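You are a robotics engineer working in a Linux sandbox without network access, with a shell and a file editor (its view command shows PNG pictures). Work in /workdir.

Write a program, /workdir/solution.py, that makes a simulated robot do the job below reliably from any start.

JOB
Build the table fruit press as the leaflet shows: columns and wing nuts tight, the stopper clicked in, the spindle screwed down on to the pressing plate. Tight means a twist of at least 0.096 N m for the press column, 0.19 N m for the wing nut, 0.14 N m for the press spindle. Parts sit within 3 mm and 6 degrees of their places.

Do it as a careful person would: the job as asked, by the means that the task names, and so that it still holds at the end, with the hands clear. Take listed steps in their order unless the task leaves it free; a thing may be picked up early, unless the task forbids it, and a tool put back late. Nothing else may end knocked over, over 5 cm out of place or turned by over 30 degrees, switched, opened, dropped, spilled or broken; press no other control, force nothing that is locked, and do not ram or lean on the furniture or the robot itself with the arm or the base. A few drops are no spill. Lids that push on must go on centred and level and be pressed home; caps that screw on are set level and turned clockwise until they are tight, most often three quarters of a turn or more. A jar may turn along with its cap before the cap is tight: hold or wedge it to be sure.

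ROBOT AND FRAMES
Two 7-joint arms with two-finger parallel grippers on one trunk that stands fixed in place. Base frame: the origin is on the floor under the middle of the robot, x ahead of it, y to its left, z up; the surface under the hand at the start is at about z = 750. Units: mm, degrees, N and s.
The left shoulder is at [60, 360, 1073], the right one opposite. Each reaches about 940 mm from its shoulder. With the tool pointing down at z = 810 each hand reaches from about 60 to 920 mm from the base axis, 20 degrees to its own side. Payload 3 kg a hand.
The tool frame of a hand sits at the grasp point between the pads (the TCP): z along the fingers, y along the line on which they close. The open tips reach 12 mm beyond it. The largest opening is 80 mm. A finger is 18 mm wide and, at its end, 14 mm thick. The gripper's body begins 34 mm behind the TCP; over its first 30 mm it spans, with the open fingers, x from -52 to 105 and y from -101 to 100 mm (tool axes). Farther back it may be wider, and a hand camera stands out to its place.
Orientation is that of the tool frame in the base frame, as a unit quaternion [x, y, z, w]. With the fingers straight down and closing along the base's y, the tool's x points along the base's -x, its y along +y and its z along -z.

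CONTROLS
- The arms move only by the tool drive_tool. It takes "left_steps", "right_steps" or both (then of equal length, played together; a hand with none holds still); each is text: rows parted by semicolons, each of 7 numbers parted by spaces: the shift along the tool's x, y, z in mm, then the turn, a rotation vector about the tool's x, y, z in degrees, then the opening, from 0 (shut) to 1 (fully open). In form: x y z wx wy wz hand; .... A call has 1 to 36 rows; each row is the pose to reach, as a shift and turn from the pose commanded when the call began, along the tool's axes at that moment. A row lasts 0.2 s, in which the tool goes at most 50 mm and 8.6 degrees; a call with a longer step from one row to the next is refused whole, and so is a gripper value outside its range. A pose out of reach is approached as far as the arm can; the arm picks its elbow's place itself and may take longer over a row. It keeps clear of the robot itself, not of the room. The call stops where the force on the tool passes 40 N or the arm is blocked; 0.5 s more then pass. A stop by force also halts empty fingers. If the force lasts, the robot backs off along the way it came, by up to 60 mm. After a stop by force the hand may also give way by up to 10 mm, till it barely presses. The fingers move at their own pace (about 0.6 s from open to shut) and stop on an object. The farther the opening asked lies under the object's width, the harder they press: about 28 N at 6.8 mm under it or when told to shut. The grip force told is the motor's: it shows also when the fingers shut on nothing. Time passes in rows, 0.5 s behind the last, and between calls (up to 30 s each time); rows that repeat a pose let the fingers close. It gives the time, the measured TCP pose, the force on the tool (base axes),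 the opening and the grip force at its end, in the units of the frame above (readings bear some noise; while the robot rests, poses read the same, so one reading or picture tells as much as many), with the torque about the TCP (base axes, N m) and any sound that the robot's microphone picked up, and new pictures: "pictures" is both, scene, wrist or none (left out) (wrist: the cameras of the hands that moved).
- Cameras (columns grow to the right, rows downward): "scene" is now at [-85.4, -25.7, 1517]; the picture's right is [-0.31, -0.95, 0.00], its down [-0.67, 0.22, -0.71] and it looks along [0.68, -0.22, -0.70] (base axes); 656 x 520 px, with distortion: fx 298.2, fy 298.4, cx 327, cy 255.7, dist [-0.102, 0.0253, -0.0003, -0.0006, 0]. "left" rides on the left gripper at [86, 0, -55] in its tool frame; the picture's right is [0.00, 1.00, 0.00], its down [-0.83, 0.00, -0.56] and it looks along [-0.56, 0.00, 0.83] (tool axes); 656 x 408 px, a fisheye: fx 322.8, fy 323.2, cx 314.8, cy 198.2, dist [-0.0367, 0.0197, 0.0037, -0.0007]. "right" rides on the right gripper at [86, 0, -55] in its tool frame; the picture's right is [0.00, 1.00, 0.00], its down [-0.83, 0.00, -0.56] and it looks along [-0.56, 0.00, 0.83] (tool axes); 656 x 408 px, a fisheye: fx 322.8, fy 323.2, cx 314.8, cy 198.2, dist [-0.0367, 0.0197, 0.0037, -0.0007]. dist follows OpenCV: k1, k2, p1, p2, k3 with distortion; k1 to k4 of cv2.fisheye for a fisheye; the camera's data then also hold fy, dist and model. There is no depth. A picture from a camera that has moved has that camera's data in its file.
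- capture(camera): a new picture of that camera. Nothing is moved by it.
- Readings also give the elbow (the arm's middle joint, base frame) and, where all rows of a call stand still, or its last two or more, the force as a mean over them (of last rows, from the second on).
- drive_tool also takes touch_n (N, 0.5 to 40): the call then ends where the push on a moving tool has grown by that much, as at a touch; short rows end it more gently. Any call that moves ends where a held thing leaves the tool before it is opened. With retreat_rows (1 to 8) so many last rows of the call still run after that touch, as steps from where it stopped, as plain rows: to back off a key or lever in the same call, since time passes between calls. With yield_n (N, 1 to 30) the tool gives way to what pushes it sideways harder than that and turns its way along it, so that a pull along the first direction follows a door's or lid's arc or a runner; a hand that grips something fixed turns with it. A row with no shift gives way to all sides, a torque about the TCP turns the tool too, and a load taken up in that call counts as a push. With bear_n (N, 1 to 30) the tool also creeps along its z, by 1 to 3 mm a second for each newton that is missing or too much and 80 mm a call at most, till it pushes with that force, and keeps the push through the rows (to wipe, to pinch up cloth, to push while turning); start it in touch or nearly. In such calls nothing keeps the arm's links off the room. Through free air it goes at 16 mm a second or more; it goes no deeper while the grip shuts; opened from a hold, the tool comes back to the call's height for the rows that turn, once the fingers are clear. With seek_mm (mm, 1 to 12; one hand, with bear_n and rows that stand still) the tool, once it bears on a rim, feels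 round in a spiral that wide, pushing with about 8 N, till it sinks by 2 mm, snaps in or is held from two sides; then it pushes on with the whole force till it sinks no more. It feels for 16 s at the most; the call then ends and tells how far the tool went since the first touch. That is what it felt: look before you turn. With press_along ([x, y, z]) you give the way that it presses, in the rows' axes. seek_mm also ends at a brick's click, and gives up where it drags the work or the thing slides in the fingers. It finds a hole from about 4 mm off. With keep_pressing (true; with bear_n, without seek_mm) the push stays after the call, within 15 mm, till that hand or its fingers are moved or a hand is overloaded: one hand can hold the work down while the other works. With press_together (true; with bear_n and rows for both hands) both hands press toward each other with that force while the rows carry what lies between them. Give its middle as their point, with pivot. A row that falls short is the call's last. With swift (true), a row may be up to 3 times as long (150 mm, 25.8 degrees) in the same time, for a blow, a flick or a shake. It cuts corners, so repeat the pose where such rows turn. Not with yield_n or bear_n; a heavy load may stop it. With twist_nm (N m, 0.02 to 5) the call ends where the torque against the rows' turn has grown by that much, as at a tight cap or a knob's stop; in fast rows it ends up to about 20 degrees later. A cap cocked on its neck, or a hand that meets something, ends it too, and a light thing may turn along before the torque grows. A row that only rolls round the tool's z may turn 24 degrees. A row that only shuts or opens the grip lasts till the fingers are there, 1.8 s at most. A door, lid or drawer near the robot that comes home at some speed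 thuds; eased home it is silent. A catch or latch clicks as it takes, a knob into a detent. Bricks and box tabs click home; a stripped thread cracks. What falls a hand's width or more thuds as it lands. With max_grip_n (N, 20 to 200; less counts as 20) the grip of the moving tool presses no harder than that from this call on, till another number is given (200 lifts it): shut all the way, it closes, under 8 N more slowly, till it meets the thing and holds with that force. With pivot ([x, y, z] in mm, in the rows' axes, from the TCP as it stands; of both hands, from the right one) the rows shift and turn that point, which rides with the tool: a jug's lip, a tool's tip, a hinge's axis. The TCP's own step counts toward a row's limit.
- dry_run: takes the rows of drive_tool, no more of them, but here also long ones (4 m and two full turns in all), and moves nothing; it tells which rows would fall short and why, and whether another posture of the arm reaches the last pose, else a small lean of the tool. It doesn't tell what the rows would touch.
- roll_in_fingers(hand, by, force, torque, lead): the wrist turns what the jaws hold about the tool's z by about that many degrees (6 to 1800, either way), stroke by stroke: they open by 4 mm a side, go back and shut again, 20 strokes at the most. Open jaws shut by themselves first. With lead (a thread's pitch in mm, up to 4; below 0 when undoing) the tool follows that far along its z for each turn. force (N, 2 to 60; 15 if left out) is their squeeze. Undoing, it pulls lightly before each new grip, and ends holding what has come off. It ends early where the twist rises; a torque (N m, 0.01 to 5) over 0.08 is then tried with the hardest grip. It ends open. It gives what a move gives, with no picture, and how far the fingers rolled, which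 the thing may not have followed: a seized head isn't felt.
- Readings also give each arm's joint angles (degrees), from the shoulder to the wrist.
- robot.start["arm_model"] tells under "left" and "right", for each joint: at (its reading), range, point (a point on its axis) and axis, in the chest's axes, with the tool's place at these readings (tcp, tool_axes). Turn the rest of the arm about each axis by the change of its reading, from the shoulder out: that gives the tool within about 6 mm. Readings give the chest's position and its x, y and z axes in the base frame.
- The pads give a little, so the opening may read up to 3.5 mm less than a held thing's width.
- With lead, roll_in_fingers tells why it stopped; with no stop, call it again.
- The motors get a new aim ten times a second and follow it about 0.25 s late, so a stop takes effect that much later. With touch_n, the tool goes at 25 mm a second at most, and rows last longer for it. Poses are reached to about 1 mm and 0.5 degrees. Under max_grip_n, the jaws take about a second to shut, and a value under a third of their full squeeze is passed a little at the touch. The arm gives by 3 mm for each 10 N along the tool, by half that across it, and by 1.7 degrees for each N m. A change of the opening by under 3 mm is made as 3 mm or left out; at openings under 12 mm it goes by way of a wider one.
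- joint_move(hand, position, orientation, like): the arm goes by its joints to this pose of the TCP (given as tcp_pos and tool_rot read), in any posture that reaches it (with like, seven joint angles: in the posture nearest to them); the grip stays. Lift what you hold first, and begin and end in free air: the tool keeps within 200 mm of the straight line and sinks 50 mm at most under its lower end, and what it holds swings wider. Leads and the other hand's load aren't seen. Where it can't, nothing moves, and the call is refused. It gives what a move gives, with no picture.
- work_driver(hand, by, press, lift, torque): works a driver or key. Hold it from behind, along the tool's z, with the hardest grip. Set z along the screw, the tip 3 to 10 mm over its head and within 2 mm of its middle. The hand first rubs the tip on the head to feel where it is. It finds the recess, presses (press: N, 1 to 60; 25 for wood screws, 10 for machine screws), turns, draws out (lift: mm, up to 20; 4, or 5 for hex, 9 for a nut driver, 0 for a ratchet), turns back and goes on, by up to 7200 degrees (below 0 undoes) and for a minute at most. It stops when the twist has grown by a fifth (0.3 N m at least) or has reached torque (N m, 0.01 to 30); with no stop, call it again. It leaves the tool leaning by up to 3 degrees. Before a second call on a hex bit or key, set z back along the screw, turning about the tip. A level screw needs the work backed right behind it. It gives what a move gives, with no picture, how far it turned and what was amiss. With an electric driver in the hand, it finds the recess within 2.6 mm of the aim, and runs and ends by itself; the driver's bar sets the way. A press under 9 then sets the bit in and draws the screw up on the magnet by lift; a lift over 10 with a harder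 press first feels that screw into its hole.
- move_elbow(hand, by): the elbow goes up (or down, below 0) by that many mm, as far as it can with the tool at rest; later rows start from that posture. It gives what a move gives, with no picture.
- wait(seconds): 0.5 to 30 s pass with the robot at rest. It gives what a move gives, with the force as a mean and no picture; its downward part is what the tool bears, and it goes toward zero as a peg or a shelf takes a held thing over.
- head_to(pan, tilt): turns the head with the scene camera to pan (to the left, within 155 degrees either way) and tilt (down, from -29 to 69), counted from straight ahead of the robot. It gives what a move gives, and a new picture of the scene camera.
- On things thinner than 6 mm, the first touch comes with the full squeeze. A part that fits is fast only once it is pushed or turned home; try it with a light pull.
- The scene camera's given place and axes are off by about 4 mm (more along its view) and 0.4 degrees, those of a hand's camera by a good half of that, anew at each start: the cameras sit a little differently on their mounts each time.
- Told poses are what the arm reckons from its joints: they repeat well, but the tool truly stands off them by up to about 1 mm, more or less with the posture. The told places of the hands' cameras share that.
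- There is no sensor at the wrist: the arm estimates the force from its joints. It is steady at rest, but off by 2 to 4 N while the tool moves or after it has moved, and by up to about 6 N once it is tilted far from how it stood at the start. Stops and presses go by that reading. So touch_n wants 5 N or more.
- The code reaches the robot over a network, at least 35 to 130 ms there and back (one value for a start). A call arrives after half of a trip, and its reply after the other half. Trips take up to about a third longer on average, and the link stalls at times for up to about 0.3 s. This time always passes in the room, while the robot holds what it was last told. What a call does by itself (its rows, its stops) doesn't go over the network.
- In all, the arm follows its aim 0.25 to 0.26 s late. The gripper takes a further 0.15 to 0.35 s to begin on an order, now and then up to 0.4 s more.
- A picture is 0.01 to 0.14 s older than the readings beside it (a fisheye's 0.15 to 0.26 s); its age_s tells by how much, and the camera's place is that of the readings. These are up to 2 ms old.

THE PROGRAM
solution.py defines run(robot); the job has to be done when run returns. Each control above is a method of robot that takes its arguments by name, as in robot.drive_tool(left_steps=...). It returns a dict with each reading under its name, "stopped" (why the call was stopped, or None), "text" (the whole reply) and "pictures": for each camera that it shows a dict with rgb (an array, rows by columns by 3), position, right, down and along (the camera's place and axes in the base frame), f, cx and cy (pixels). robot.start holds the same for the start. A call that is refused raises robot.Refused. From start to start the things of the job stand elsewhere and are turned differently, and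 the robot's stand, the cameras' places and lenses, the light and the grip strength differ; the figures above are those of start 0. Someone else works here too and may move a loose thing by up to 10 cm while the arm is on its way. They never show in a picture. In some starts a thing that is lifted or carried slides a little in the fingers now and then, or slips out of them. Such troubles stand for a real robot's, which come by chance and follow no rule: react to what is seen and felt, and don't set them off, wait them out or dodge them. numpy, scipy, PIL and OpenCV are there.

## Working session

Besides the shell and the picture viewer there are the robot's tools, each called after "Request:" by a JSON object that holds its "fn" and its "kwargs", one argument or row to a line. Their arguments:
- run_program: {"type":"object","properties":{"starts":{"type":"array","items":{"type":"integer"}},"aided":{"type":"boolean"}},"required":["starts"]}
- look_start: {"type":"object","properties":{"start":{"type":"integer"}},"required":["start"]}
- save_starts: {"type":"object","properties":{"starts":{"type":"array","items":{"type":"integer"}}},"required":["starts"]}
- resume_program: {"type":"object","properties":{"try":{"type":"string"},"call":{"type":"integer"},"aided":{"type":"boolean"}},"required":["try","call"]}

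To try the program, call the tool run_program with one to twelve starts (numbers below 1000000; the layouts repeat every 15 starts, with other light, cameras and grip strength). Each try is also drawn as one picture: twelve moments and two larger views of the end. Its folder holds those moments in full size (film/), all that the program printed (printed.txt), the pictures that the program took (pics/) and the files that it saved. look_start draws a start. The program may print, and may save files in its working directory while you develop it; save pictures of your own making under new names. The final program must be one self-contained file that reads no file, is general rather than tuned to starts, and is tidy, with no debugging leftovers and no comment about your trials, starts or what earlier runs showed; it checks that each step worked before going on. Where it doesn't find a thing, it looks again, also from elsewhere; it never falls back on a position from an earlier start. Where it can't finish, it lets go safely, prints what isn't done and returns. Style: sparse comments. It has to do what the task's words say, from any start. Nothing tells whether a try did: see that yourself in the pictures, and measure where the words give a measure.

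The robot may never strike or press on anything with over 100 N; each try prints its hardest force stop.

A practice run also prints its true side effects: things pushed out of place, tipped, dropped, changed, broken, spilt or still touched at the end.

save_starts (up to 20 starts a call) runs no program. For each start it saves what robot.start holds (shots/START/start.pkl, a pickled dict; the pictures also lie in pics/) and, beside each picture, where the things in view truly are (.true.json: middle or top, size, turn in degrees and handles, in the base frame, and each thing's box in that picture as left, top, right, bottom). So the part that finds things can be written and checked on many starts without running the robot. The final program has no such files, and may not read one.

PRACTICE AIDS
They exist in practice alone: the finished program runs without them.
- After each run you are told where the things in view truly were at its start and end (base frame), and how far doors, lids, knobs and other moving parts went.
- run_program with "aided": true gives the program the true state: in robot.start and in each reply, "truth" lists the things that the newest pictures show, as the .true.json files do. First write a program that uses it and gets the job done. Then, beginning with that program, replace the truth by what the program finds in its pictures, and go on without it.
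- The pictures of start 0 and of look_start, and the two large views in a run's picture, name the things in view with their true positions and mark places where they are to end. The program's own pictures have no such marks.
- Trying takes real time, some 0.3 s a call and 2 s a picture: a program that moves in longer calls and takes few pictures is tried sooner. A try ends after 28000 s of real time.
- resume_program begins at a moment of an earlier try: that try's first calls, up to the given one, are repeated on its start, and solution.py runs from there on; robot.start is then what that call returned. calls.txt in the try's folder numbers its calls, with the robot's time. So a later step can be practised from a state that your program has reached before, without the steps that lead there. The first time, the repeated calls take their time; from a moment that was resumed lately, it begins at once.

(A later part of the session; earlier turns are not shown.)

Request:
{"fn": "run_program", "kwargs": {
  "starts": [0,15,1,2,3,5,6,7,9,11,12,13],
  "aided": true
}}

```text
start 0: the program ran to its end; ended at 177 s after 104 calls; force stops 0; side effects: none; picture: runs/010_start0/film.png
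truly, at the start (base frame, mm): basket slat middle [552.0, 162.0, 808.0], turned 0.0 degrees; basket slat middle [552.0, 116.0, 808.0], turned 0.0 degrees; basket slat middle [552.0, 70.0, 808.0], turned 0.0 degrees; basket slat middle [552.0, 24.0, 808.0], turned 0.0 degrees; basket slat middle [552.0, -22.0, 808.0], turned 0.0 degrees; basket slat middle [608.0, 162.0, 808.0], turned 0.0 degrees; basket slat middle [608.0, 116.0, 808.0], turned 0.0 degrees; basket slat middle [608.0, 70.0, 808.0], turned 0.0 degrees; basket slat middle [608.0, 24.0, 808.0], turned 0.0 degrees; basket slat middle [608.0, -22.0, 808.0], turned 0.0 degrees; basket hoop middle [763.0, 124.0, 771.0], turned -133.0 degrees; pressing plate middle [792.0, -420.0, 811.0], turned -8.0 degrees; cross bar middle [780.0, -210.0, 783.0], turned -90.0 degrees; drain stopper middle [513.0, -365.0, 770.0], turned -148.0 degrees; press column middle [615.0, -400.0, 825.0], turned -90.0 degrees; press column middle [680.0, -400.0, 825.0], turned -90.0 degrees
truly, at the end (base frame, mm): basket slat middle [552.0, 162.0, 808.0], turned 0.0 degrees; basket slat middle [552.0, 116.0, 808.0], turned 0.0 degrees; basket slat middle [552.0, 70.0, 808.0], turned 0.0 degrees; basket slat middle [552.0, 24.0, 808.0], turned 0.0 degrees; basket slat middle [552.0, -22.0, 808.0], turned 0.0 degrees; basket slat middle [608.0, 162.0, 808.0], turned 0.0 degrees; basket slat middle [608.0, 116.0, 808.0], turned 0.0 degrees; basket slat middle [608.0, 70.0, 808.0], turned 0.0 degrees; basket slat middle [608.0, 24.0, 808.0], turned 0.0 degrees; basket slat middle [608.0, -22.0, 808.0], turned 0.0 degrees; basket hoop middle [763.0, 124.0, 771.0], turned -133.0 degrees; pressing plate middle [629.0, -209.0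, 835.0], turned 36.0 degrees; cross bar middle [630.0, -210.0, 911.0], turned -90.0 degrees; drain stopper middle [513.0, -365.0, 770.0], turned -148.0 degrees; press column middle [630.0, -315.0, 865.0], turned -88.0 degrees; press column middle [629.0, -105.0, 865.0], turned 163.0 degrees
0.3  0.3] T [0.27 0.   0.2 ] q7 22.0 []
slow real 533 t 109.3 [ 629.7 -314.4  937.9] [  0.     0.12 -22.15] gap 16.0 27.9 F [-0.5  0.2  0.8] T [ 0.09 -0.01  0.3 ] q7 26.1 []
slow real 541 t 110.3 [ 629.7 -314.4  937.9] [  0.     0.12 -26.02] gap 16.0 28.3 F [0.6 1.2 1.3] T [0.08 0.17 0.3 ] q7 29.9 []
slow real 548 t 111.3 [ 629.7 -314.4  937.9] [  0.     0.12 -30.13] gap 16.0 28.5 F [1.4 0.4 0.5] T [0.15 0.3  0.11] q7 33.9 []
spindle real 605 t 126.4 [ 509.4 -564.8  777.3] [-55.42  21.57 128.22] gap 11.2 27.9 F [-1.  -1.3 -1.3] T [0.26 0.07 0.38] q7 -7.8 []
STOP real 658 t 138.6 [ 606.6 -515.4  833.2] [ -0.24 -44.92   0.  ] gap 11.2 27.9 F [-0.2 -3.2 -1.9] T [0.35 0.06 0.36] q7 -162.8 ["stopped in row 5 (right hand): the force on the tool changed by as much as was asked; the commanded pose now lies on the row's line, as far along as the tool got"]
seek real 682 t 141.7 [ 607.3 -514.9  812.7] [ -0.24 -45.03   0.12] gap 11.2 27.8 F [ 0.1 -2.8 -1.3] T [0.37 0.08 0.33] q7 -164.6 ['the right tool went since the first touch: [0.8, -0.1, -19.3]', 'stopped in row 5 (right hand): it sank and bears again, or is held from two sides; the commanded pose is now the measured one']
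regrip real 722 t 150.7 [ 615.  -515.6  837.8] [ 0.   -0.13 89.84] gap 19.6 27.8 F [1.  0.6 1.2] T [0.07 0.31 0.18] q7 -105.7 []
STOP real 775 t 161.8 [ 629.7 -210.4  993.3] [ -0.15  -0.3  139.87] gap 19.4 27.9 F [0.5 0.3 1.7] T [0.17 0.18 0.2 ] q7 -122.6 ["stopped in row 4 (right hand): the force on the tool changed by as much as was asked; the commanded pose now lies on the row's line, as far along as the tool got"]
tw real 792 t 164.1 [ 630.7 -210.1  991.2] [ -0.23  -0.12 -40.24] gap 19.4 27.6 F [1.8 0.  1.2] T [ 0.13 -0.04  0.02] q7 55.1 []
tw real 815 t 169.9 [ 630.2 -210.2  991.3] [ -0.13   0.   111.09] gap 18.5 27.8 F [-0.1 -0.3  0.6] T [0.2  0.15 0.09] q7 -94.1 ['stopped in row 6 (right hand): the torque grew by the amount asked; the commanded pose is now the measured one']
slow real 822 t 171.0 [ 630.  -210.1  991.2] [  0.     0.   106.26] gap 18.5 28.3 F [-0.7  0.4  0. ] T [ 0.18  0.   -0.01] q7 -89.5 []
slow real 829 t 172.0 [ 630.  -210.2  991.2] [  0.     0.   102.59] gap 18.5 28.0 F [ 0.1  0.7 -0.3] T [0.12 0.11 0.01] q7 -85.8 []
slow real 836 t 173.2 [ 630.  -210.2  991.1] [ 0.    0.   98.76] gap 18.5 27.9 F [ 1.6  0.7 -0.2] T [0.13 0.27 0.15] q7 -82.1 []
slow real 843 t 174.2 [ 629.9 -210.2  991.1] [ 0.    0.   94.78] gap 18.5 27.9 F [1.1 0.7 0. ] T [0.16 0.25 0.19] q7 -78.2 []

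start 15: the program ran to its end; ended at 223 s after 124 calls; force stops 0; side effects: none; picture: runs/010_start15/film.png
truly, at the start (base frame, mm): basket slat middle [552.0, 162.0, 808.0], turned 0.0 degrees; basket slat middle [552.0, 116.0, 808.0], turned 0.0 degrees; basket slat middle [552.0, 70.0, 808.0], turned 0.0 degrees; basket slat middle [552.0, 24.0, 808.0], turned 0.0 degrees; basket slat middle [552.0, -22.0, 808.0], turned 0.0 degrees; basket slat middle [608.0, 162.0, 808.0], turned 0.0 degrees; basket slat middle [608.0, 116.0, 808.0], turned 0.0 degrees; basket slat middle [608.0, 70.0, 808.0], turned 0.0 degrees; basket slat middle [608.0, 24.0, 808.0], turned 0.0 degrees; basket slat middle [608.0, -22.0, 808.0], turned 0.0 degrees; basket hoop middle [763.0, 124.0, 771.0], turned -133.0 degrees; pressing plate middle [792.0, -420.0, 811.0], turned -8.0 degrees; cross bar middle [780.0, -210.0, 783.0], turned -90.0 degrees; drain stopper middle [513.0, -365.0, 770.0], turned -148.0 degrees; press column middle [615.0, -400.0, 825.0], turned -90.0 degrees; press column middle [680.0, -400.0, 825.0], turned -90.0 degrees
truly, at the end (base frame, mm): basket slat middle [552.0, 162.0, 808.0], turned 0.0 degrees; basket slat middle [552.0, 116.0, 808.0], turned 0.0 degrees; basket slat middle [552.0, 70.0, 808.0], turned 0.0 degrees; basket slat middle [552.0, 24.0, 808.0], turned 0.0 degrees; basket slat middle [552.0, -22.0, 808.0], turned 0.0 degrees; basket slat middle [608.0, 162.0, 808.0], turned 0.0 degrees; basket slat middle [608.0, 116.0, 808.0], turned 0.0 degrees; basket slat middle [608.0, 70.0, 808.0], turned 0.0 degrees; basket slat middle [608.0, 24.0, 808.0], turned 0.0 degrees; basket slat middle [608.0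, -22.0, 808.0], turned 0.0 degrees; basket hoop middle [763.0, 124.0, 771.0], turned -133.0 degrees; pressing plate middle [631.0, -211.0, 835.0], turned 36.0 degrees; cross bar middle [630.0, -211.0, 910.0], turned -90.0 degrees; drain stopper middle [513.0, -365.0, 770.0], turned -148.0 degrees; press column middle [630.0, -315.0, 865.0], turned -97.0 degrees; press column middle [630.0, -105.0, 865.0], turned -158.0 degrees
 976.5] [  0.15  -0.15 140.23] gap 19.4 40.1 F [ 1.3 -1.2  1.6] T [ 0.04  0.3  -0.01] q7 -121.0 ["stopped in row 9 (right hand): the force on the tool changed by as much as was asked; the commanded pose now lies on the row's line, as far along as the tool got"]
tw real 900 t 186.2 [ 630.1 -210.1  974.5] [ -0.35   0.   -39.88] gap 19.4 40.3 F [ 1.5  0.8 -1.6] T [-0.1   0.22 -0.13] q7 55.6 []
tw real 938 t 193.1 [ 630.5 -210.4  972.4] [ -0.12   0.12 -40.13] gap 19.4 39.7 F [ 0.1 -2.3  0.4] T [ 0.09  0.26 -0.15] q7 55.0 []
tw real 978 t 200.2 [ 630.1 -210.2  969.9] [  0.     0.12 -40.13] gap 19.4 39.9 F [ 1.3  0.  -0.5] T [ 0.09  0.28 -0.08] q7 54.6 []
tw real 1005 t 206.0 [ 630.2 -209.9  970.4] [ -0.29   0.   130.2 ] gap 19.4 40.3 F [ 0.  -0.9  0.9] T [ 0.17  0.26 -0.07] q7 -112.1 ['stopped in row 5 (right hand): the torque grew by the amount asked; the commanded pose is now the measured one']
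slow real 1014 t 207.1 [ 630.1 -209.9  970.4] [ -0.28   0.   125.59] gap 19.4 40.9 F [ 2.1 -0.2  0.2] T [0.17 0.58 0.04] q7 -107.6 []
slow real 1023 t 208.1 [ 630.1 -209.9  970.3] [ -0.28   0.   121.43] gap 19.4 40.6 F [1.8 0.3 1.6] T [0.17 0.64 0.01] q7 -103.6 []
slow real 1031 t 209.2 [ 630.2 -209.9  970.3] [ -0.28   0.   117.74] gap 19.4 40.0 F [ 1.4 -0.5  0.2] T [0.06 0.38 0.01] q7 -99.9 []
slow real 1039 t 210.2 [ 630.2 -209.9  970.2] [ -0.27   0.   113.51] gap 19.4 39.3 F [ 1.9 -0.7  0.1] T [0.06 0.26 0.13] q7 -95.7 []
hard real 1048 t 211.2 [ 630.2 -209.9  970.2] [ -0.27   0.   109.54] gap 19.4 39.8 F [ 1.7  1.  -0.5] T [ 0.1   0.35 -0.01] q7 -91.8 []
hard real 1057 t 212.3 [ 630.2 -209.8  970.1] [ -0.27   0.   105.85] gap 19.4 40.4 F [1.6 0.3 0.7] T [ 0.01  0.34 -0.16] q7 -88.2 []
hard real 1066 t 213.3 [ 630.3 -209.8  970.1] [ -0.26   0.13 101.93] gap 19.4 40.0 F [ 1.1 -0.3 -0.4] T [ 0.06  0.39 -0.24] q7 -84.3 []
hard real 1075 t 214.4 [ 630.3 -209.8  970.1] [-0.26  0.13 97.7 ] gap 19.4 39.5 F [ 1.6 -0.4 -0.5] T [0.1  0.49 0.02] q7 -80.3 []
hard real 1084 t 215.4 [ 630.3 -209.8  970. ] [-0.26  0.13 93.89] gap 19.4 40.2 F [ 0.8 -0.7  0.2] T [ 0.14  0.33 -0.03] q7 -76.5 []
hard real 1091 t 216.4 [ 630.4 -209.8  970. ] [-0.25  0.13 89.84] gap 19.4 39.9 F [ 1.3 -0.4  0.1] T [0.09 0.19 0.09] q7 -72.5 []
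hard real 1099 t 217.5 [ 630.1 -209.7  970. ] [-0.25  0.13 85.87] gap 19.4 39.5 F [ 2.7  0.  -0.5] T [ 0.05  0.46 -0.02] q7 -68.6 []
hard real 1112 t 219.3 [ 630.1 -209.8  970. ] [-0.12  0.12 81.72] gap 19.4 40.5 F [ 1.2  0.4 -0.1] T [ 0.12  0.37 -0.05] q7 -64.6 []

start 1: the program ran to its end; ended at 35 s after 16 calls; force stops 0; side effects: none; picture: runs/010_start1/film.png
truly, at the start (base frame, mm): basket slat middle [552.0, 312.0, 808.0], turned 0.0 degrees; basket slat middle [552.0, 266.0, 808.0], turned 0.0 degrees; basket slat middle [552.0, 220.0, 808.0], turned 0.0 degrees; basket slat middle [552.0, 174.0, 808.0], turned 0.0 degrees; basket slat middle [552.0, 128.0, 808.0], turned 0.0 degrees; basket slat middle [608.0, 312.0, 808.0], turned 0.0 degrees; basket slat middle [608.0, 266.0, 808.0], turned 0.0 degrees; basket slat middle [608.0, 220.0, 808.0], turned 0.0 degrees; basket slat middle [608.0, 174.0, 808.0], turned 0.0 degrees; basket slat middle [608.0, 128.0, 808.0], turned 0.0 degrees; basket hoop middle [816.0, 263.0, 771.0], turned -120.0 degrees; pressing plate middle [699.0, -492.0, 807.0], turned 157.0 degrees; cross bar middle [780.0, -60.0, 783.0], turned -90.0 degrees; drain stopper middle [802.0, -231.0, 770.0], turned -19.0 degrees; press column middle [615.0, -250.0, 825.0], turned -90.0 degrees; press column middle [680.0, -250.0, 825.0], turned -90.0 degrees
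truly, at the end (base frame, mm): basket slat middle [552.0, 312.0, 808.0], turned 0.0 degrees; basket slat middle [552.0, 266.0, 808.0], turned 0.0 degrees; basket slat middle [552.0, 220.0, 808.0], turned 0.0 degrees; basket slat middle [552.0, 174.0, 808.0], turned 0.0 degrees; basket slat middle [552.0, 128.0, 808.0], turned 0.0 degrees; basket slat middle [608.0, 312.0, 808.0], turned 0.0 degrees; basket slat middle [608.0, 266.0, 808.0], turned 0.0 degrees; basket slat middle [608.0, 220.0, 808.0], turned 0.0 degrees; basket slat middle [608.0, 174.0, 808.0], turned 0.0 degrees; basket slat middle [608.0, 128.0, 808.0], turned 0.0 degrees; basket hoop middle [816.0, 263.0, 771.0], turned -120.0 degrees; pressing plate middle [699.0, -492.0, 807.0], turned 157.0 degrees; cross bar middle [780.0, -60.0, 783.0], turned -90.0 degrees; drain stopper middle [802.0, -231.0, 770.0], turned -19.0 degrees; press column middle [615.0, -250.0, 825.0], turned -90.0 degrees; press column middle [680.0, -250.0, 825.0], turned -90.0 degrees
end real 153 t 35.3 [ 644.2 -419.8  970.3] [-10.35  12.6   79.45] gap 80.1 0.1 F [ 3.9  3.3 -2.3] T [-0.36  0.55 -0.1 ] q7 -69.7 []

start 2: the program ran to its end; ended at 35 s after 16 calls; force stops 0; side effects: none; picture: runs/010_start2/film.png
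truly, at the start (base frame, mm): basket slat middle [552.0, 262.0, 808.0], turned 0.0 degrees; basket slat middle [552.0, 216.0, 808.0], turned 0.0 degrees; basket slat middle [552.0, 170.0, 808.0], turned 0.0 degrees; basket slat middle [552.0, 124.0, 808.0], turned 0.0 degrees; basket slat middle [552.0, 78.0, 808.0], turned 0.0 degrees; basket slat middle [608.0, 262.0, 808.0], turned 0.0 degrees; basket slat middle [608.0, 216.0, 808.0], turned 0.0 degrees; basket slat middle [608.0, 170.0, 808.0], turned 0.0 degrees; basket slat middle [608.0, 124.0, 808.0], turned 0.0 degrees; basket slat middle [608.0, 78.0, 808.0], turned 0.0 degrees; basket hoop middle [790.0, 272.0, 769.0], turned -134.0 degrees; pressing plate middle [643.0, -485.0, 811.0], turned -165.0 degrees; cross bar middle [780.0, -110.0, 783.0], turned -90.0 degrees; drain stopper middle [725.0, -318.0, 770.0], turned 26.0 degrees; press column middle [615.0, -300.0, 825.0], turned -90.0 degrees; press column middle [680.0, -300.0, 825.0], turned -90.0 degrees
truly, at the end (base frame, mm): basket slat middle [552.0, 262.0, 808.0], turned 0.0 degrees; basket slat middle [552.0, 216.0, 808.0], turned 0.0 degrees; basket slat middle [552.0, 170.0, 808.0], turned 0.0 degrees; basket slat middle [552.0, 124.0, 808.0], turned 0.0 degrees; basket slat middle [552.0, 78.0, 808.0], turned 0.0 degrees; basket slat middle [608.0, 262.0, 808.0], turned 0.0 degrees; basket slat middle [608.0, 216.0, 808.0], turned 0.0 degrees; basket slat middle [608.0, 170.0, 808.0], turned 0.0 degrees; basket slat middle [608.0, 124.0, 808.0], turned 0.0 degrees; basket slat middle [608.0, 78.0, 808.0], turned 0.0 degrees; basket hoop middle [790.0, 272.0, 769.0], turned -134.0 degrees; pressing plate middle [643.0, -485.0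, 811.0], turned -165.0 degrees; cross bar middle [780.0, -110.0, 783.0], turned -90.0 degrees; drain stopper middle [725.0, -318.0, 770.0], turned 26.0 degrees; press column middle [615.0, -300.0, 825.0], turned -90.0 degrees; press column middle [680.0, -300.0, 825.0], turned -90.0 degrees
end real 151 t 35.0 [ 644.4 -470.4  969.8] [-10.48  12.35  79.61] gap 80.0 0.0 F [-0.5 -1.1 -0.3] T [-0.07 -0.09  0.1 ] q7 -74.6 []

start 3: the program ran to its end; ended at 37 s after 16 calls; force stops 0; side effects: none; picture: runs/010_start3/film.png
truly, at the start (base frame, mm): basket slat middle [552.0, 212.0, 808.0], turned 0.0 degrees; basket slat middle [552.0, 166.0, 808.0], turned 0.0 degrees; basket slat middle [552.0, 120.0, 808.0], turned 0.0 degrees; basket slat middle [552.0, 74.0, 808.0], turned 0.0 degrees; basket slat middle [552.0, 28.0, 808.0], turned 0.0 degrees; basket slat middle [608.0, 212.0, 808.0], turned 0.0 degrees; basket slat middle [608.0, 166.0, 808.0], turned 0.0 degrees; basket slat middle [608.0, 120.0, 808.0], turned 0.0 degrees; basket slat middle [608.0, 74.0, 808.0], turned 0.0 degrees; basket slat middle [608.0, 28.0, 808.0], turned 0.0 degrees; basket hoop middle [792.0, 123.0, 771.0], turned 2.0 degrees; pressing plate middle [747.0, -505.0, 811.0], turned -152.0 degrees; cross bar middle [780.0, -160.0, 783.0], turned -90.0 degrees; drain stopper middle [806.0, -318.0, 770.0], turned 50.0 degrees; press column middle [615.0, -350.0, 825.0], turned -90.0 degrees; press column middle [680.0, -350.0, 825.0], turned -90.0 degrees
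truly, at the end (base frame, mm): basket slat middle [552.0, 212.0, 808.0], turned 0.0 degrees; basket slat middle [552.0, 166.0, 808.0], turned 0.0 degrees; basket slat middle [552.0, 120.0, 808.0], turned 0.0 degrees; basket slat middle [552.0, 74.0, 808.0], turned 0.0 degrees; basket slat middle [552.0, 28.0, 808.0], turned 0.0 degrees; basket slat middle [608.0, 212.0, 808.0], turned 0.0 degrees; basket slat middle [608.0, 166.0, 808.0], turned 0.0 degrees; basket slat middle [608.0, 120.0, 808.0], turned 0.0 degrees; basket slat middle [608.0, 74.0, 808.0], turned 0.0 degrees; basket slat middle [608.0, 28.0, 808.0], turned 0.0 degrees; basket hoop middle [792.0, 123.0, 771.0], turned 2.0 degrees; pressing plate middle [747.0, -505.0, 811.0], turned -152.0 degrees; cross bar middle [780.0, -160.0, 783.0], turned -90.0 degrees; drain stopper middle [806.0, -318.0, 770.0], turned 50.0 degrees; press column middle [615.0, -350.0, 825.0], turned -90.0 degrees; press column middle [680.0, -350.0, 825.0], turned -90.0 degrees
end real 141 t 37.1 [ 644.5 -519.5  969.6] [-10.73  12.48  79.51] gap 80.0 0.0 F [-1.3  0.   2.1] T [-0.12 -0.18 -0.08] q7 -79.2 []

start 5: the program ran to its end; ended at 37 s after 16 calls; force stops 0; side effects: none; picture: runs/010_start5/film.png
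truly, at the start (base frame, mm): basket slat middle [652.0, 212.0, 808.0], turned 0.0 degrees; basket slat middle [652.0, 166.0, 808.0], turned 0.0 degrees; basket slat middle [652.0, 120.0, 808.0], turned 0.0 degrees; basket slat middle [652.0, 74.0, 808.0], turned 0.0 degrees; basket slat middle [652.0, 28.0, 808.0], turned 0.0 degrees; basket slat middle [708.0, 212.0, 808.0], turned 0.0 degrees; basket slat middle [708.0, 166.0, 808.0], turned 0.0 degrees; basket slat middle [708.0, 120.0, 808.0], turned 0.0 degrees; basket slat middle [708.0, 74.0, 808.0], turned 0.0 degrees; basket slat middle [708.0, 28.0, 808.0], turned 0.0 degrees; basket hoop middle [827.0, 233.0, 771.0], turned 142.0 degrees; pressing plate middle [911.0, -512.0, 811.0], turned -164.0 degrees; cross bar middle [880.0, -160.0, 783.0], turned -90.0 degrees; drain stopper middle [751.0, -529.0, 770.0], turned -110.0 degrees; press column middle [715.0, -350.0, 825.0], turned -90.0 degrees; press column middle [780.0, -350.0, 825.0], turned -90.0 degrees
truly, at the end (base frame, mm): basket slat middle [652.0, 212.0, 808.0], turned 0.0 degrees; basket slat middle [652.0, 166.0, 808.0], turned 0.0 degrees; basket slat middle [652.0, 120.0, 808.0], turned 0.0 degrees; basket slat middle [652.0, 74.0, 808.0], turned 0.0 degrees; basket slat middle [652.0, 28.0, 808.0], turned 0.0 degrees; basket slat middle [708.0, 212.0, 808.0], turned 0.0 degrees; basket slat middle [708.0, 166.0, 808.0], turned 0.0 degrees; basket slat middle [708.0, 120.0, 808.0], turned 0.0 degrees; basket slat middle [708.0, 74.0, 808.0], turned 0.0 degrees; basket slat middle [708.0, 28.0, 808.0], turned 0.0 degrees; basket hoop middle [827.0, 233.0, 771.0], turned 142.0 degrees; pressing plate middle [911.0, -512.0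, 811.0], turned -164.0 degrees; cross bar middle [880.0, -160.0, 783.0], turned -90.0 degrees; drain stopper middle [751.0, -529.0, 770.0], turned -110.0 degrees; press column middle [715.0, -350.0, 825.0], turned -90.0 degrees; press column middle [780.0, -350.0, 825.0], turned -90.0 degrees
end real 154 t 37.2 [ 744.9 -520.3  969.8] [-10.47  12.59  79.28] gap 80.1 0.1 F [ 1.2  1.3 -0.6] T [-0.26  0.12 -0.04] q7 -78.8 []

start 6: the program ran to its end; ended at 35 s after 16 calls; force stops 0; side effects: none; picture: runs/010_start6/film.png
truly, at the start (base frame, mm): basket slat middle [552.0, 262.0, 808.0], turned 0.0 degrees; basket slat middle [552.0, 216.0, 808.0], turned 0.0 degrees; basket slat middle [552.0, 170.0, 808.0], turned 0.0 degrees; basket slat middle [552.0, 124.0, 808.0], turned 0.0 degrees; basket slat middle [552.0, 78.0, 808.0], turned 0.0 degrees; basket slat middle [608.0, 262.0, 808.0], turned 0.0 degrees; basket slat middle [608.0, 216.0, 808.0], turned 0.0 degrees; basket slat middle [608.0, 170.0, 808.0], turned 0.0 degrees; basket slat middle [608.0, 124.0, 808.0], turned 0.0 degrees; basket slat middle [608.0, 78.0, 808.0], turned 0.0 degrees; basket hoop middle [782.0, 284.0, 769.0], turned 29.0 degrees; pressing plate middle [798.0, -396.0, 811.0], turned 123.0 degrees; cross bar middle [780.0, -110.0, 783.0], turned -90.0 degrees; drain stopper middle [767.0, -589.0, 758.0], turned 132.0 degrees; press column middle [615.0, -300.0, 825.0], turned -90.0 degrees; press column middle [680.0, -300.0, 825.0], turned -90.0 degrees
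truly, at the end (base frame, mm): basket slat middle [552.0, 262.0, 808.0], turned 0.0 degrees; basket slat middle [552.0, 216.0, 808.0], turned 0.0 degrees; basket slat middle [552.0, 170.0, 808.0], turned 0.0 degrees; basket slat middle [552.0, 124.0, 808.0], turned 0.0 degrees; basket slat middle [552.0, 78.0, 808.0], turned 0.0 degrees; basket slat middle [608.0, 262.0, 808.0], turned 0.0 degrees; basket slat middle [608.0, 216.0, 808.0], turned 0.0 degrees; basket slat middle [608.0, 170.0, 808.0], turned 0.0 degrees; basket slat middle [608.0, 124.0, 808.0], turned 0.0 degrees; basket slat middle [608.0, 78.0, 808.0], turned 0.0 degrees; basket hoop middle [782.0, 284.0, 769.0], turned 29.0 degrees; pressing plate middle [798.0, -396.0, 811.0], turned 123.0 degrees; cross bar middle [780.0, -110.0, 783.0], turned -90.0 degrees; drain stopper middle [767.0, -589.0, 758.0], turned 132.0 degrees; press column middle [615.0, -300.0, 825.0], turned -90.0 degrees; press column middle [680.0, -300.0, 825.0], turned -90.0 degrees
end real 151 t 35.3 [ 644.3 -469.7  969.9] [-10.36  12.36  79.78] gap 80.0 0.1 F [-1.6  0.2 -0.5] T [-0.15 -0.06  0.  ] q7 -75.0 []

start 7: the program ran to its end; ended at 36 s after 16 calls; force stops 0; side effects: none; picture: runs/010_start7/film.png
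truly, at the start (base frame, mm): basket slat middle [552.0, 312.0, 808.0], turned 0.0 degrees; basket slat middle [552.0, 266.0, 808.0], turned 0.0 degrees; basket slat middle [552.0, 220.0, 808.0], turned 0.0 degrees; basket slat middle [552.0, 174.0, 808.0], turned 0.0 degrees; basket slat middle [552.0, 128.0, 808.0], turned 0.0 degrees; basket slat middle [608.0, 312.0, 808.0], turned 0.0 degrees; basket slat middle [608.0, 266.0, 808.0], turned 0.0 degrees; basket slat middle [608.0, 220.0, 808.0], turned 0.0 degrees; basket slat middle [608.0, 174.0, 808.0], turned 0.0 degrees; basket slat middle [608.0, 128.0, 808.0], turned 0.0 degrees; basket hoop middle [737.0, 219.0, 771.0], turned -44.0 degrees; pressing plate middle [723.0, -430.0, 811.0], turned -177.0 degrees; cross bar middle [780.0, -60.0, 783.0], turned -90.0 degrees; drain stopper middle [722.0, -283.0, 770.0], turned -7.0 degrees; press column middle [615.0, -250.0, 825.0], turned -90.0 degrees; press column middle [680.0, -250.0, 825.0], turned -90.0 degrees
truly, at the end (base frame, mm): basket slat middle [552.0, 312.0, 808.0], turned 0.0 degrees; basket slat middle [552.0, 266.0, 808.0], turned 0.0 degrees; basket slat middle [552.0, 220.0, 808.0], turned 0.0 degrees; basket slat middle [552.0, 174.0, 808.0], turned 0.0 degrees; basket slat middle [552.0, 128.0, 808.0], turned 0.0 degrees; basket slat middle [608.0, 312.0, 808.0], turned 0.0 degrees; basket slat middle [608.0, 266.0, 808.0], turned 0.0 degrees; basket slat middle [608.0, 220.0, 808.0], turned 0.0 degrees; basket slat middle [608.0, 174.0, 808.0], turned 0.0 degrees; basket slat middle [608.0, 128.0, 808.0], turned 0.0 degrees; basket hoop middle [737.0, 219.0, 771.0], turned -44.0 degrees; pressing plate middle [723.0, -430.0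, 811.0], turned -177.0 degrees; cross bar middle [780.0, -60.0, 783.0], turned -90.0 degrees; drain stopper middle [722.0, -283.0, 770.0], turned -7.0 degrees; press column middle [615.0, -250.0, 825.0], turned -90.0 degrees; press column middle [680.0, -250.0, 825.0], turned -90.0 degrees
end real 135 t 36.0 [ 644.1 -419.4  970. ] [-10.47  12.84  79.27] gap 80.0 0.0 F [-1.8 -1.5  0.7] T [ 0.2  -0.08  0.15] q7 -69.3 []

start 9: the program ran to its end; ended at 34 s after 16 calls; force stops 0; side effects: none; picture: runs/010_start9/film.png
truly, at the start (base frame, mm): basket slat middle [552.0, 212.0, 808.0], turned 0.0 degrees; basket slat middle [552.0, 166.0, 808.0], turned 0.0 degrees; basket slat middle [552.0, 120.0, 808.0], turned 0.0 degrees; basket slat middle [552.0, 74.0, 808.0], turned 0.0 degrees; basket slat middle [552.0, 28.0, 808.0], turned 0.0 degrees; basket slat middle [608.0, 212.0, 808.0], turned 0.0 degrees; basket slat middle [608.0, 166.0, 808.0], turned 0.0 degrees; basket slat middle [608.0, 120.0, 808.0], turned 0.0 degrees; basket slat middle [608.0, 74.0, 808.0], turned 0.0 degrees; basket slat middle [608.0, 28.0, 808.0], turned 0.0 degrees; basket hoop middle [690.0, 173.0, 771.0], turned 0.0 degrees; pressing plate middle [650.0, -592.0, 807.0], turned 13.0 degrees; cross bar middle [780.0, -160.0, 783.0], turned -90.0 degrees; drain stopper middle [510.0, -454.0, 770.0], turned -146.0 degrees; press column middle [615.0, -350.0, 825.0], turned -90.0 degrees; press column middle [680.0, -350.0, 825.0], turned -90.0 degrees
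truly, at the end (base frame, mm): basket slat middle [552.0, 212.0, 808.0], turned 0.0 degrees; basket slat middle [552.0, 166.0, 808.0], turned 0.0 degrees; basket slat middle [552.0, 120.0, 808.0], turned 0.0 degrees; basket slat middle [552.0, 74.0, 808.0], turned 0.0 degrees; basket slat middle [552.0, 28.0, 808.0], turned 0.0 degrees; basket slat middle [608.0, 212.0, 808.0], turned 0.0 degrees; basket slat middle [608.0, 166.0, 808.0], turned 0.0 degrees; basket slat middle [608.0, 120.0, 808.0], turned 0.0 degrees; basket slat middle [608.0, 74.0, 808.0], turned 0.0 degrees; basket slat middle [608.0, 28.0, 808.0], turned 0.0 degrees; basket hoop middle [690.0, 173.0, 771.0], turned 0.0 degrees; pressing plate middle [650.0, -592.0, 807.0], turned 13.0 degrees; cross bar middle [780.0, -160.0, 783.0], turned -90.0 degrees; drain stopper middle [510.0, -454.0, 770.0], turned -146.0 degrees; press column middle [615.0, -350.0, 825.0], turned -90.0 degrees; press column middle [680.0, -350.0, 825.0], turned -90.0 degrees
end real 149 t 33.7 [ 644.9 -520.   970.3] [-10.47  12.34  79.29] gap 80.0 0.1 F [-0.1  2.2 -1.3] T [-0.4   0.13 -0.09] q7 -79.1 []

start 11: the program ran to its end; ended at 36 s after 16 calls; force stops 0; side effects: none; picture: runs/010_start11/film.png
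truly, at the start (base frame, mm): basket slat middle [552.0, 262.0, 808.0], turned 0.0 degrees; basket slat middle [552.0, 216.0, 808.0], turned 0.0 degrees; basket slat middle [552.0, 170.0, 808.0], turned 0.0 degrees; basket slat middle [552.0, 124.0, 808.0], turned 0.0 degrees; basket slat middle [552.0, 78.0, 808.0], turned 0.0 degrees; basket slat middle [608.0, 262.0, 808.0], turned 0.0 degrees; basket slat middle [608.0, 216.0, 808.0], turned 0.0 degrees; basket slat middle [608.0, 170.0, 808.0], turned 0.0 degrees; basket slat middle [608.0, 124.0, 808.0], turned 0.0 degrees; basket slat middle [608.0, 78.0, 808.0], turned 0.0 degrees; basket hoop middle [825.0, 237.0, 771.0], turned -124.0 degrees; pressing plate middle [723.0, -419.0, 811.0], turned -151.0 degrees; cross bar middle [780.0, -110.0, 783.0], turned -90.0 degrees; drain stopper middle [587.0, -544.0, 758.0], turned -58.0 degrees; press column middle [615.0, -300.0, 825.0], turned -90.0 degrees; press column middle [680.0, -300.0, 825.0], turned -90.0 degrees
truly, at the end (base frame, mm): basket slat middle [552.0, 262.0, 808.0], turned 0.0 degrees; basket slat middle [552.0, 216.0, 808.0], turned 0.0 degrees; basket slat middle [552.0, 170.0, 808.0], turned 0.0 degrees; basket slat middle [552.0, 124.0, 808.0], turned 0.0 degrees; basket slat middle [552.0, 78.0, 808.0], turned 0.0 degrees; basket slat middle [608.0, 262.0, 808.0], turned 0.0 degrees; basket slat middle [608.0, 216.0, 808.0], turned 0.0 degrees; basket slat middle [608.0, 170.0, 808.0], turned 0.0 degrees; basket slat middle [608.0, 124.0, 808.0], turned 0.0 degrees; basket slat middle [608.0, 78.0, 808.0], turned 0.0 degrees; basket hoop middle [825.0, 237.0, 771.0], turned -124.0 degrees; pressing plate middle [723.0, -419.0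, 811.0], turned -151.0 degrees; cross bar middle [780.0, -110.0, 783.0], turned -90.0 degrees; drain stopper middle [587.0, -544.0, 758.0], turned -58.0 degrees; press column middle [615.0, -300.0, 825.0], turned -90.0 degrees; press column middle [680.0, -300.0, 825.0], turned -90.0 degrees
end real 147 t 36.3 [ 644.2 -470.   969.4] [-10.35  12.47  79.45] gap 80.1 0.0 F [-0.4 -0.3 -0.9] T [ 0.03 -0.06 -0.11] q7 -74.5 []

start 12: the program ran to its end; ended at 37 s after 16 calls; force stops 0; side effects: none; picture: runs/010_start12/film.png
truly, at the start (base frame, mm): basket slat middle [552.0, 312.0, 808.0], turned 0.0 degrees; basket slat middle [552.0, 266.0, 808.0], turned 0.0 degrees; basket slat middle [552.0, 220.0, 808.0], turned 0.0 degrees; basket slat middle [552.0, 174.0, 808.0], turned 0.0 degrees; basket slat middle [552.0, 128.0, 808.0], turned 0.0 degrees; basket slat middle [608.0, 312.0, 808.0], turned 0.0 degrees; basket slat middle [608.0, 266.0, 808.0], turned 0.0 degrees; basket slat middle [608.0, 220.0, 808.0], turned 0.0 degrees; basket slat middle [608.0, 174.0, 808.0], turned 0.0 degrees; basket slat middle [608.0, 128.0, 808.0], turned 0.0 degrees; basket hoop middle [752.0, 245.0, 771.0], turned 78.0 degrees; pressing plate middle [793.0, -280.0, 811.0], turned -74.0 degrees; cross bar middle [780.0, -60.0, 783.0], turned -90.0 degrees; drain stopper middle [825.0, -50.0, 767.0], turned 14.0 degrees; press column middle [615.0, -250.0, 825.0], turned -90.0 degrees; press column middle [680.0, -250.0, 825.0], turned -90.0 degrees
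truly, at the end (base frame, mm): basket slat middle [552.0, 312.0, 808.0], turned 0.0 degrees; basket slat middle [552.0, 266.0, 808.0], turned 0.0 degrees; basket slat middle [552.0, 220.0, 808.0], turned 0.0 degrees; basket slat middle [552.0, 174.0, 808.0], turned 0.0 degrees; basket slat middle [552.0, 128.0, 808.0], turned 0.0 degrees; basket slat middle [608.0, 312.0, 808.0], turned 0.0 degrees; basket slat middle [608.0, 266.0, 808.0], turned 0.0 degrees; basket slat middle [608.0, 220.0, 808.0], turned 0.0 degrees; basket slat middle [608.0, 174.0, 808.0], turned 0.0 degrees; basket slat middle [608.0, 128.0, 808.0], turned 0.0 degrees; basket hoop middle [752.0, 245.0, 771.0], turned 78.0 degrees; pressing plate middle [793.0, -280.0, 811.0], turned -74.0 degrees; cross bar middle [780.0, -60.0, 783.0], turned -90.0 degrees; drain stopper middle [825.0, -50.0, 767.0], turned 14.0 degrees; press column middle [615.0, -250.0, 825.0], turned -90.0 degrees; press column middle [680.0, -250.0, 825.0], turned -90.0 degrees
end real 141 t 36.5 [ 644.6 -420.9  970.8] [-10.23  12.35  79.71] gap 80.0 0.0 F [0.7 3.2 2.1] T [-0.11  0.07  0.13] q7 -70.3 []

start 13: the program ran to its end; ended at 37 s after 16 calls; force stops 0; side effects: none; picture: runs/010_start13/film.png
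truly, at the start (base frame, mm): basket slat middle [602.0, 362.0, 808.0], turned 0.0 degrees; basket slat middle [602.0, 316.0, 808.0], turned 0.0 degrees; basket slat middle [602.0, 270.0, 808.0], turned 0.0 degrees; basket slat middle [602.0, 224.0, 808.0], turned 0.0 degrees; basket slat middle [602.0, 178.0, 808.0], turned 0.0 degrees; basket slat middle [658.0, 362.0, 808.0], turned 0.0 degrees; basket slat middle [658.0, 316.0, 808.0], turned 0.0 degrees; basket slat middle [658.0, 270.0, 808.0], turned 0.0 degrees; basket slat middle [658.0, 224.0, 808.0], turned 0.0 degrees; basket slat middle [658.0, 178.0, 808.0], turned 0.0 degrees; basket hoop middle [838.0, 385.0, 768.0], turned -88.0 degrees; pressing plate middle [658.0, -410.0, 811.0], turned 10.0 degrees; cross bar middle [830.0, -10.0, 783.0], turned -90.0 degrees; drain stopper middle [516.0, 66.0, 758.0], turned 159.0 degrees; press column middle [665.0, -200.0, 825.0], turned -90.0 degrees; press column middle [730.0, -200.0, 825.0], turned -90.0 degrees
truly, at the end (base frame, mm): basket slat middle [602.0, 362.0, 808.0], turned 0.0 degrees; basket slat middle [602.0, 316.0, 808.0], turned 0.0 degrees; basket slat middle [602.0, 270.0, 808.0], turned 0.0 degrees; basket slat middle [602.0, 224.0, 808.0], turned 0.0 degrees; basket slat middle [602.0, 178.0, 808.0], turned 0.0 degrees; basket slat middle [658.0, 362.0, 808.0], turned 0.0 degrees; basket slat middle [658.0, 316.0, 808.0], turned 0.0 degrees; basket slat middle [658.0, 270.0, 808.0], turned 0.0 degrees; basket slat middle [658.0, 224.0, 808.0], turned 0.0 degrees; basket slat middle [658.0, 178.0, 808.0], turned 0.0 degrees; basket hoop middle [838.0, 385.0, 768.0], turned -88.0 degrees; pressing plate middle [658.0, -410.0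, 811.0], turned 10.0 degrees; cross bar middle [830.0, -10.0, 783.0], turned -90.0 degrees; drain stopper middle [516.0, 66.0, 758.0], turned 159.0 degrees; press column middle [665.0, -200.0, 825.0], turned -90.0 degrees; press column middle [730.0, -200.0, 825.0], turned -90.0 degrees
end real 142 t 36.7 [ 694.5 -369.9  970.1] [-10.23  12.36  79.62] gap 80.0 0.1 F [-0.8 -0.5 -0.1] T [ 0.23 -0.07  0.12] q7 -65.9 []
```

```bash
cd /workdir; ls; ls dev runs; nproc; free -g
```

```text
dev
m_left.png
m_right.png
m_scene.png
pics
runs
shots
solution.py
start0
v.png
v2.png
v3.png
dev:
calib_try.py
camlib.py
expB.py
lib0.py

runs:
002_start0
003_start0
004_start0
005_start0
006_start0
007_start0
008_start0
009_start0
009_start15
010_start0
010_start1
010_start11
010_start12
010_start13
010_start15
010_start2
010_start3
010_start5
010_start6
010_start7
010_start9
2
               total        used        free      shared  buff/cache   available
Mem:               3           0           3           0           0           3
Swap:              0           0           0
```

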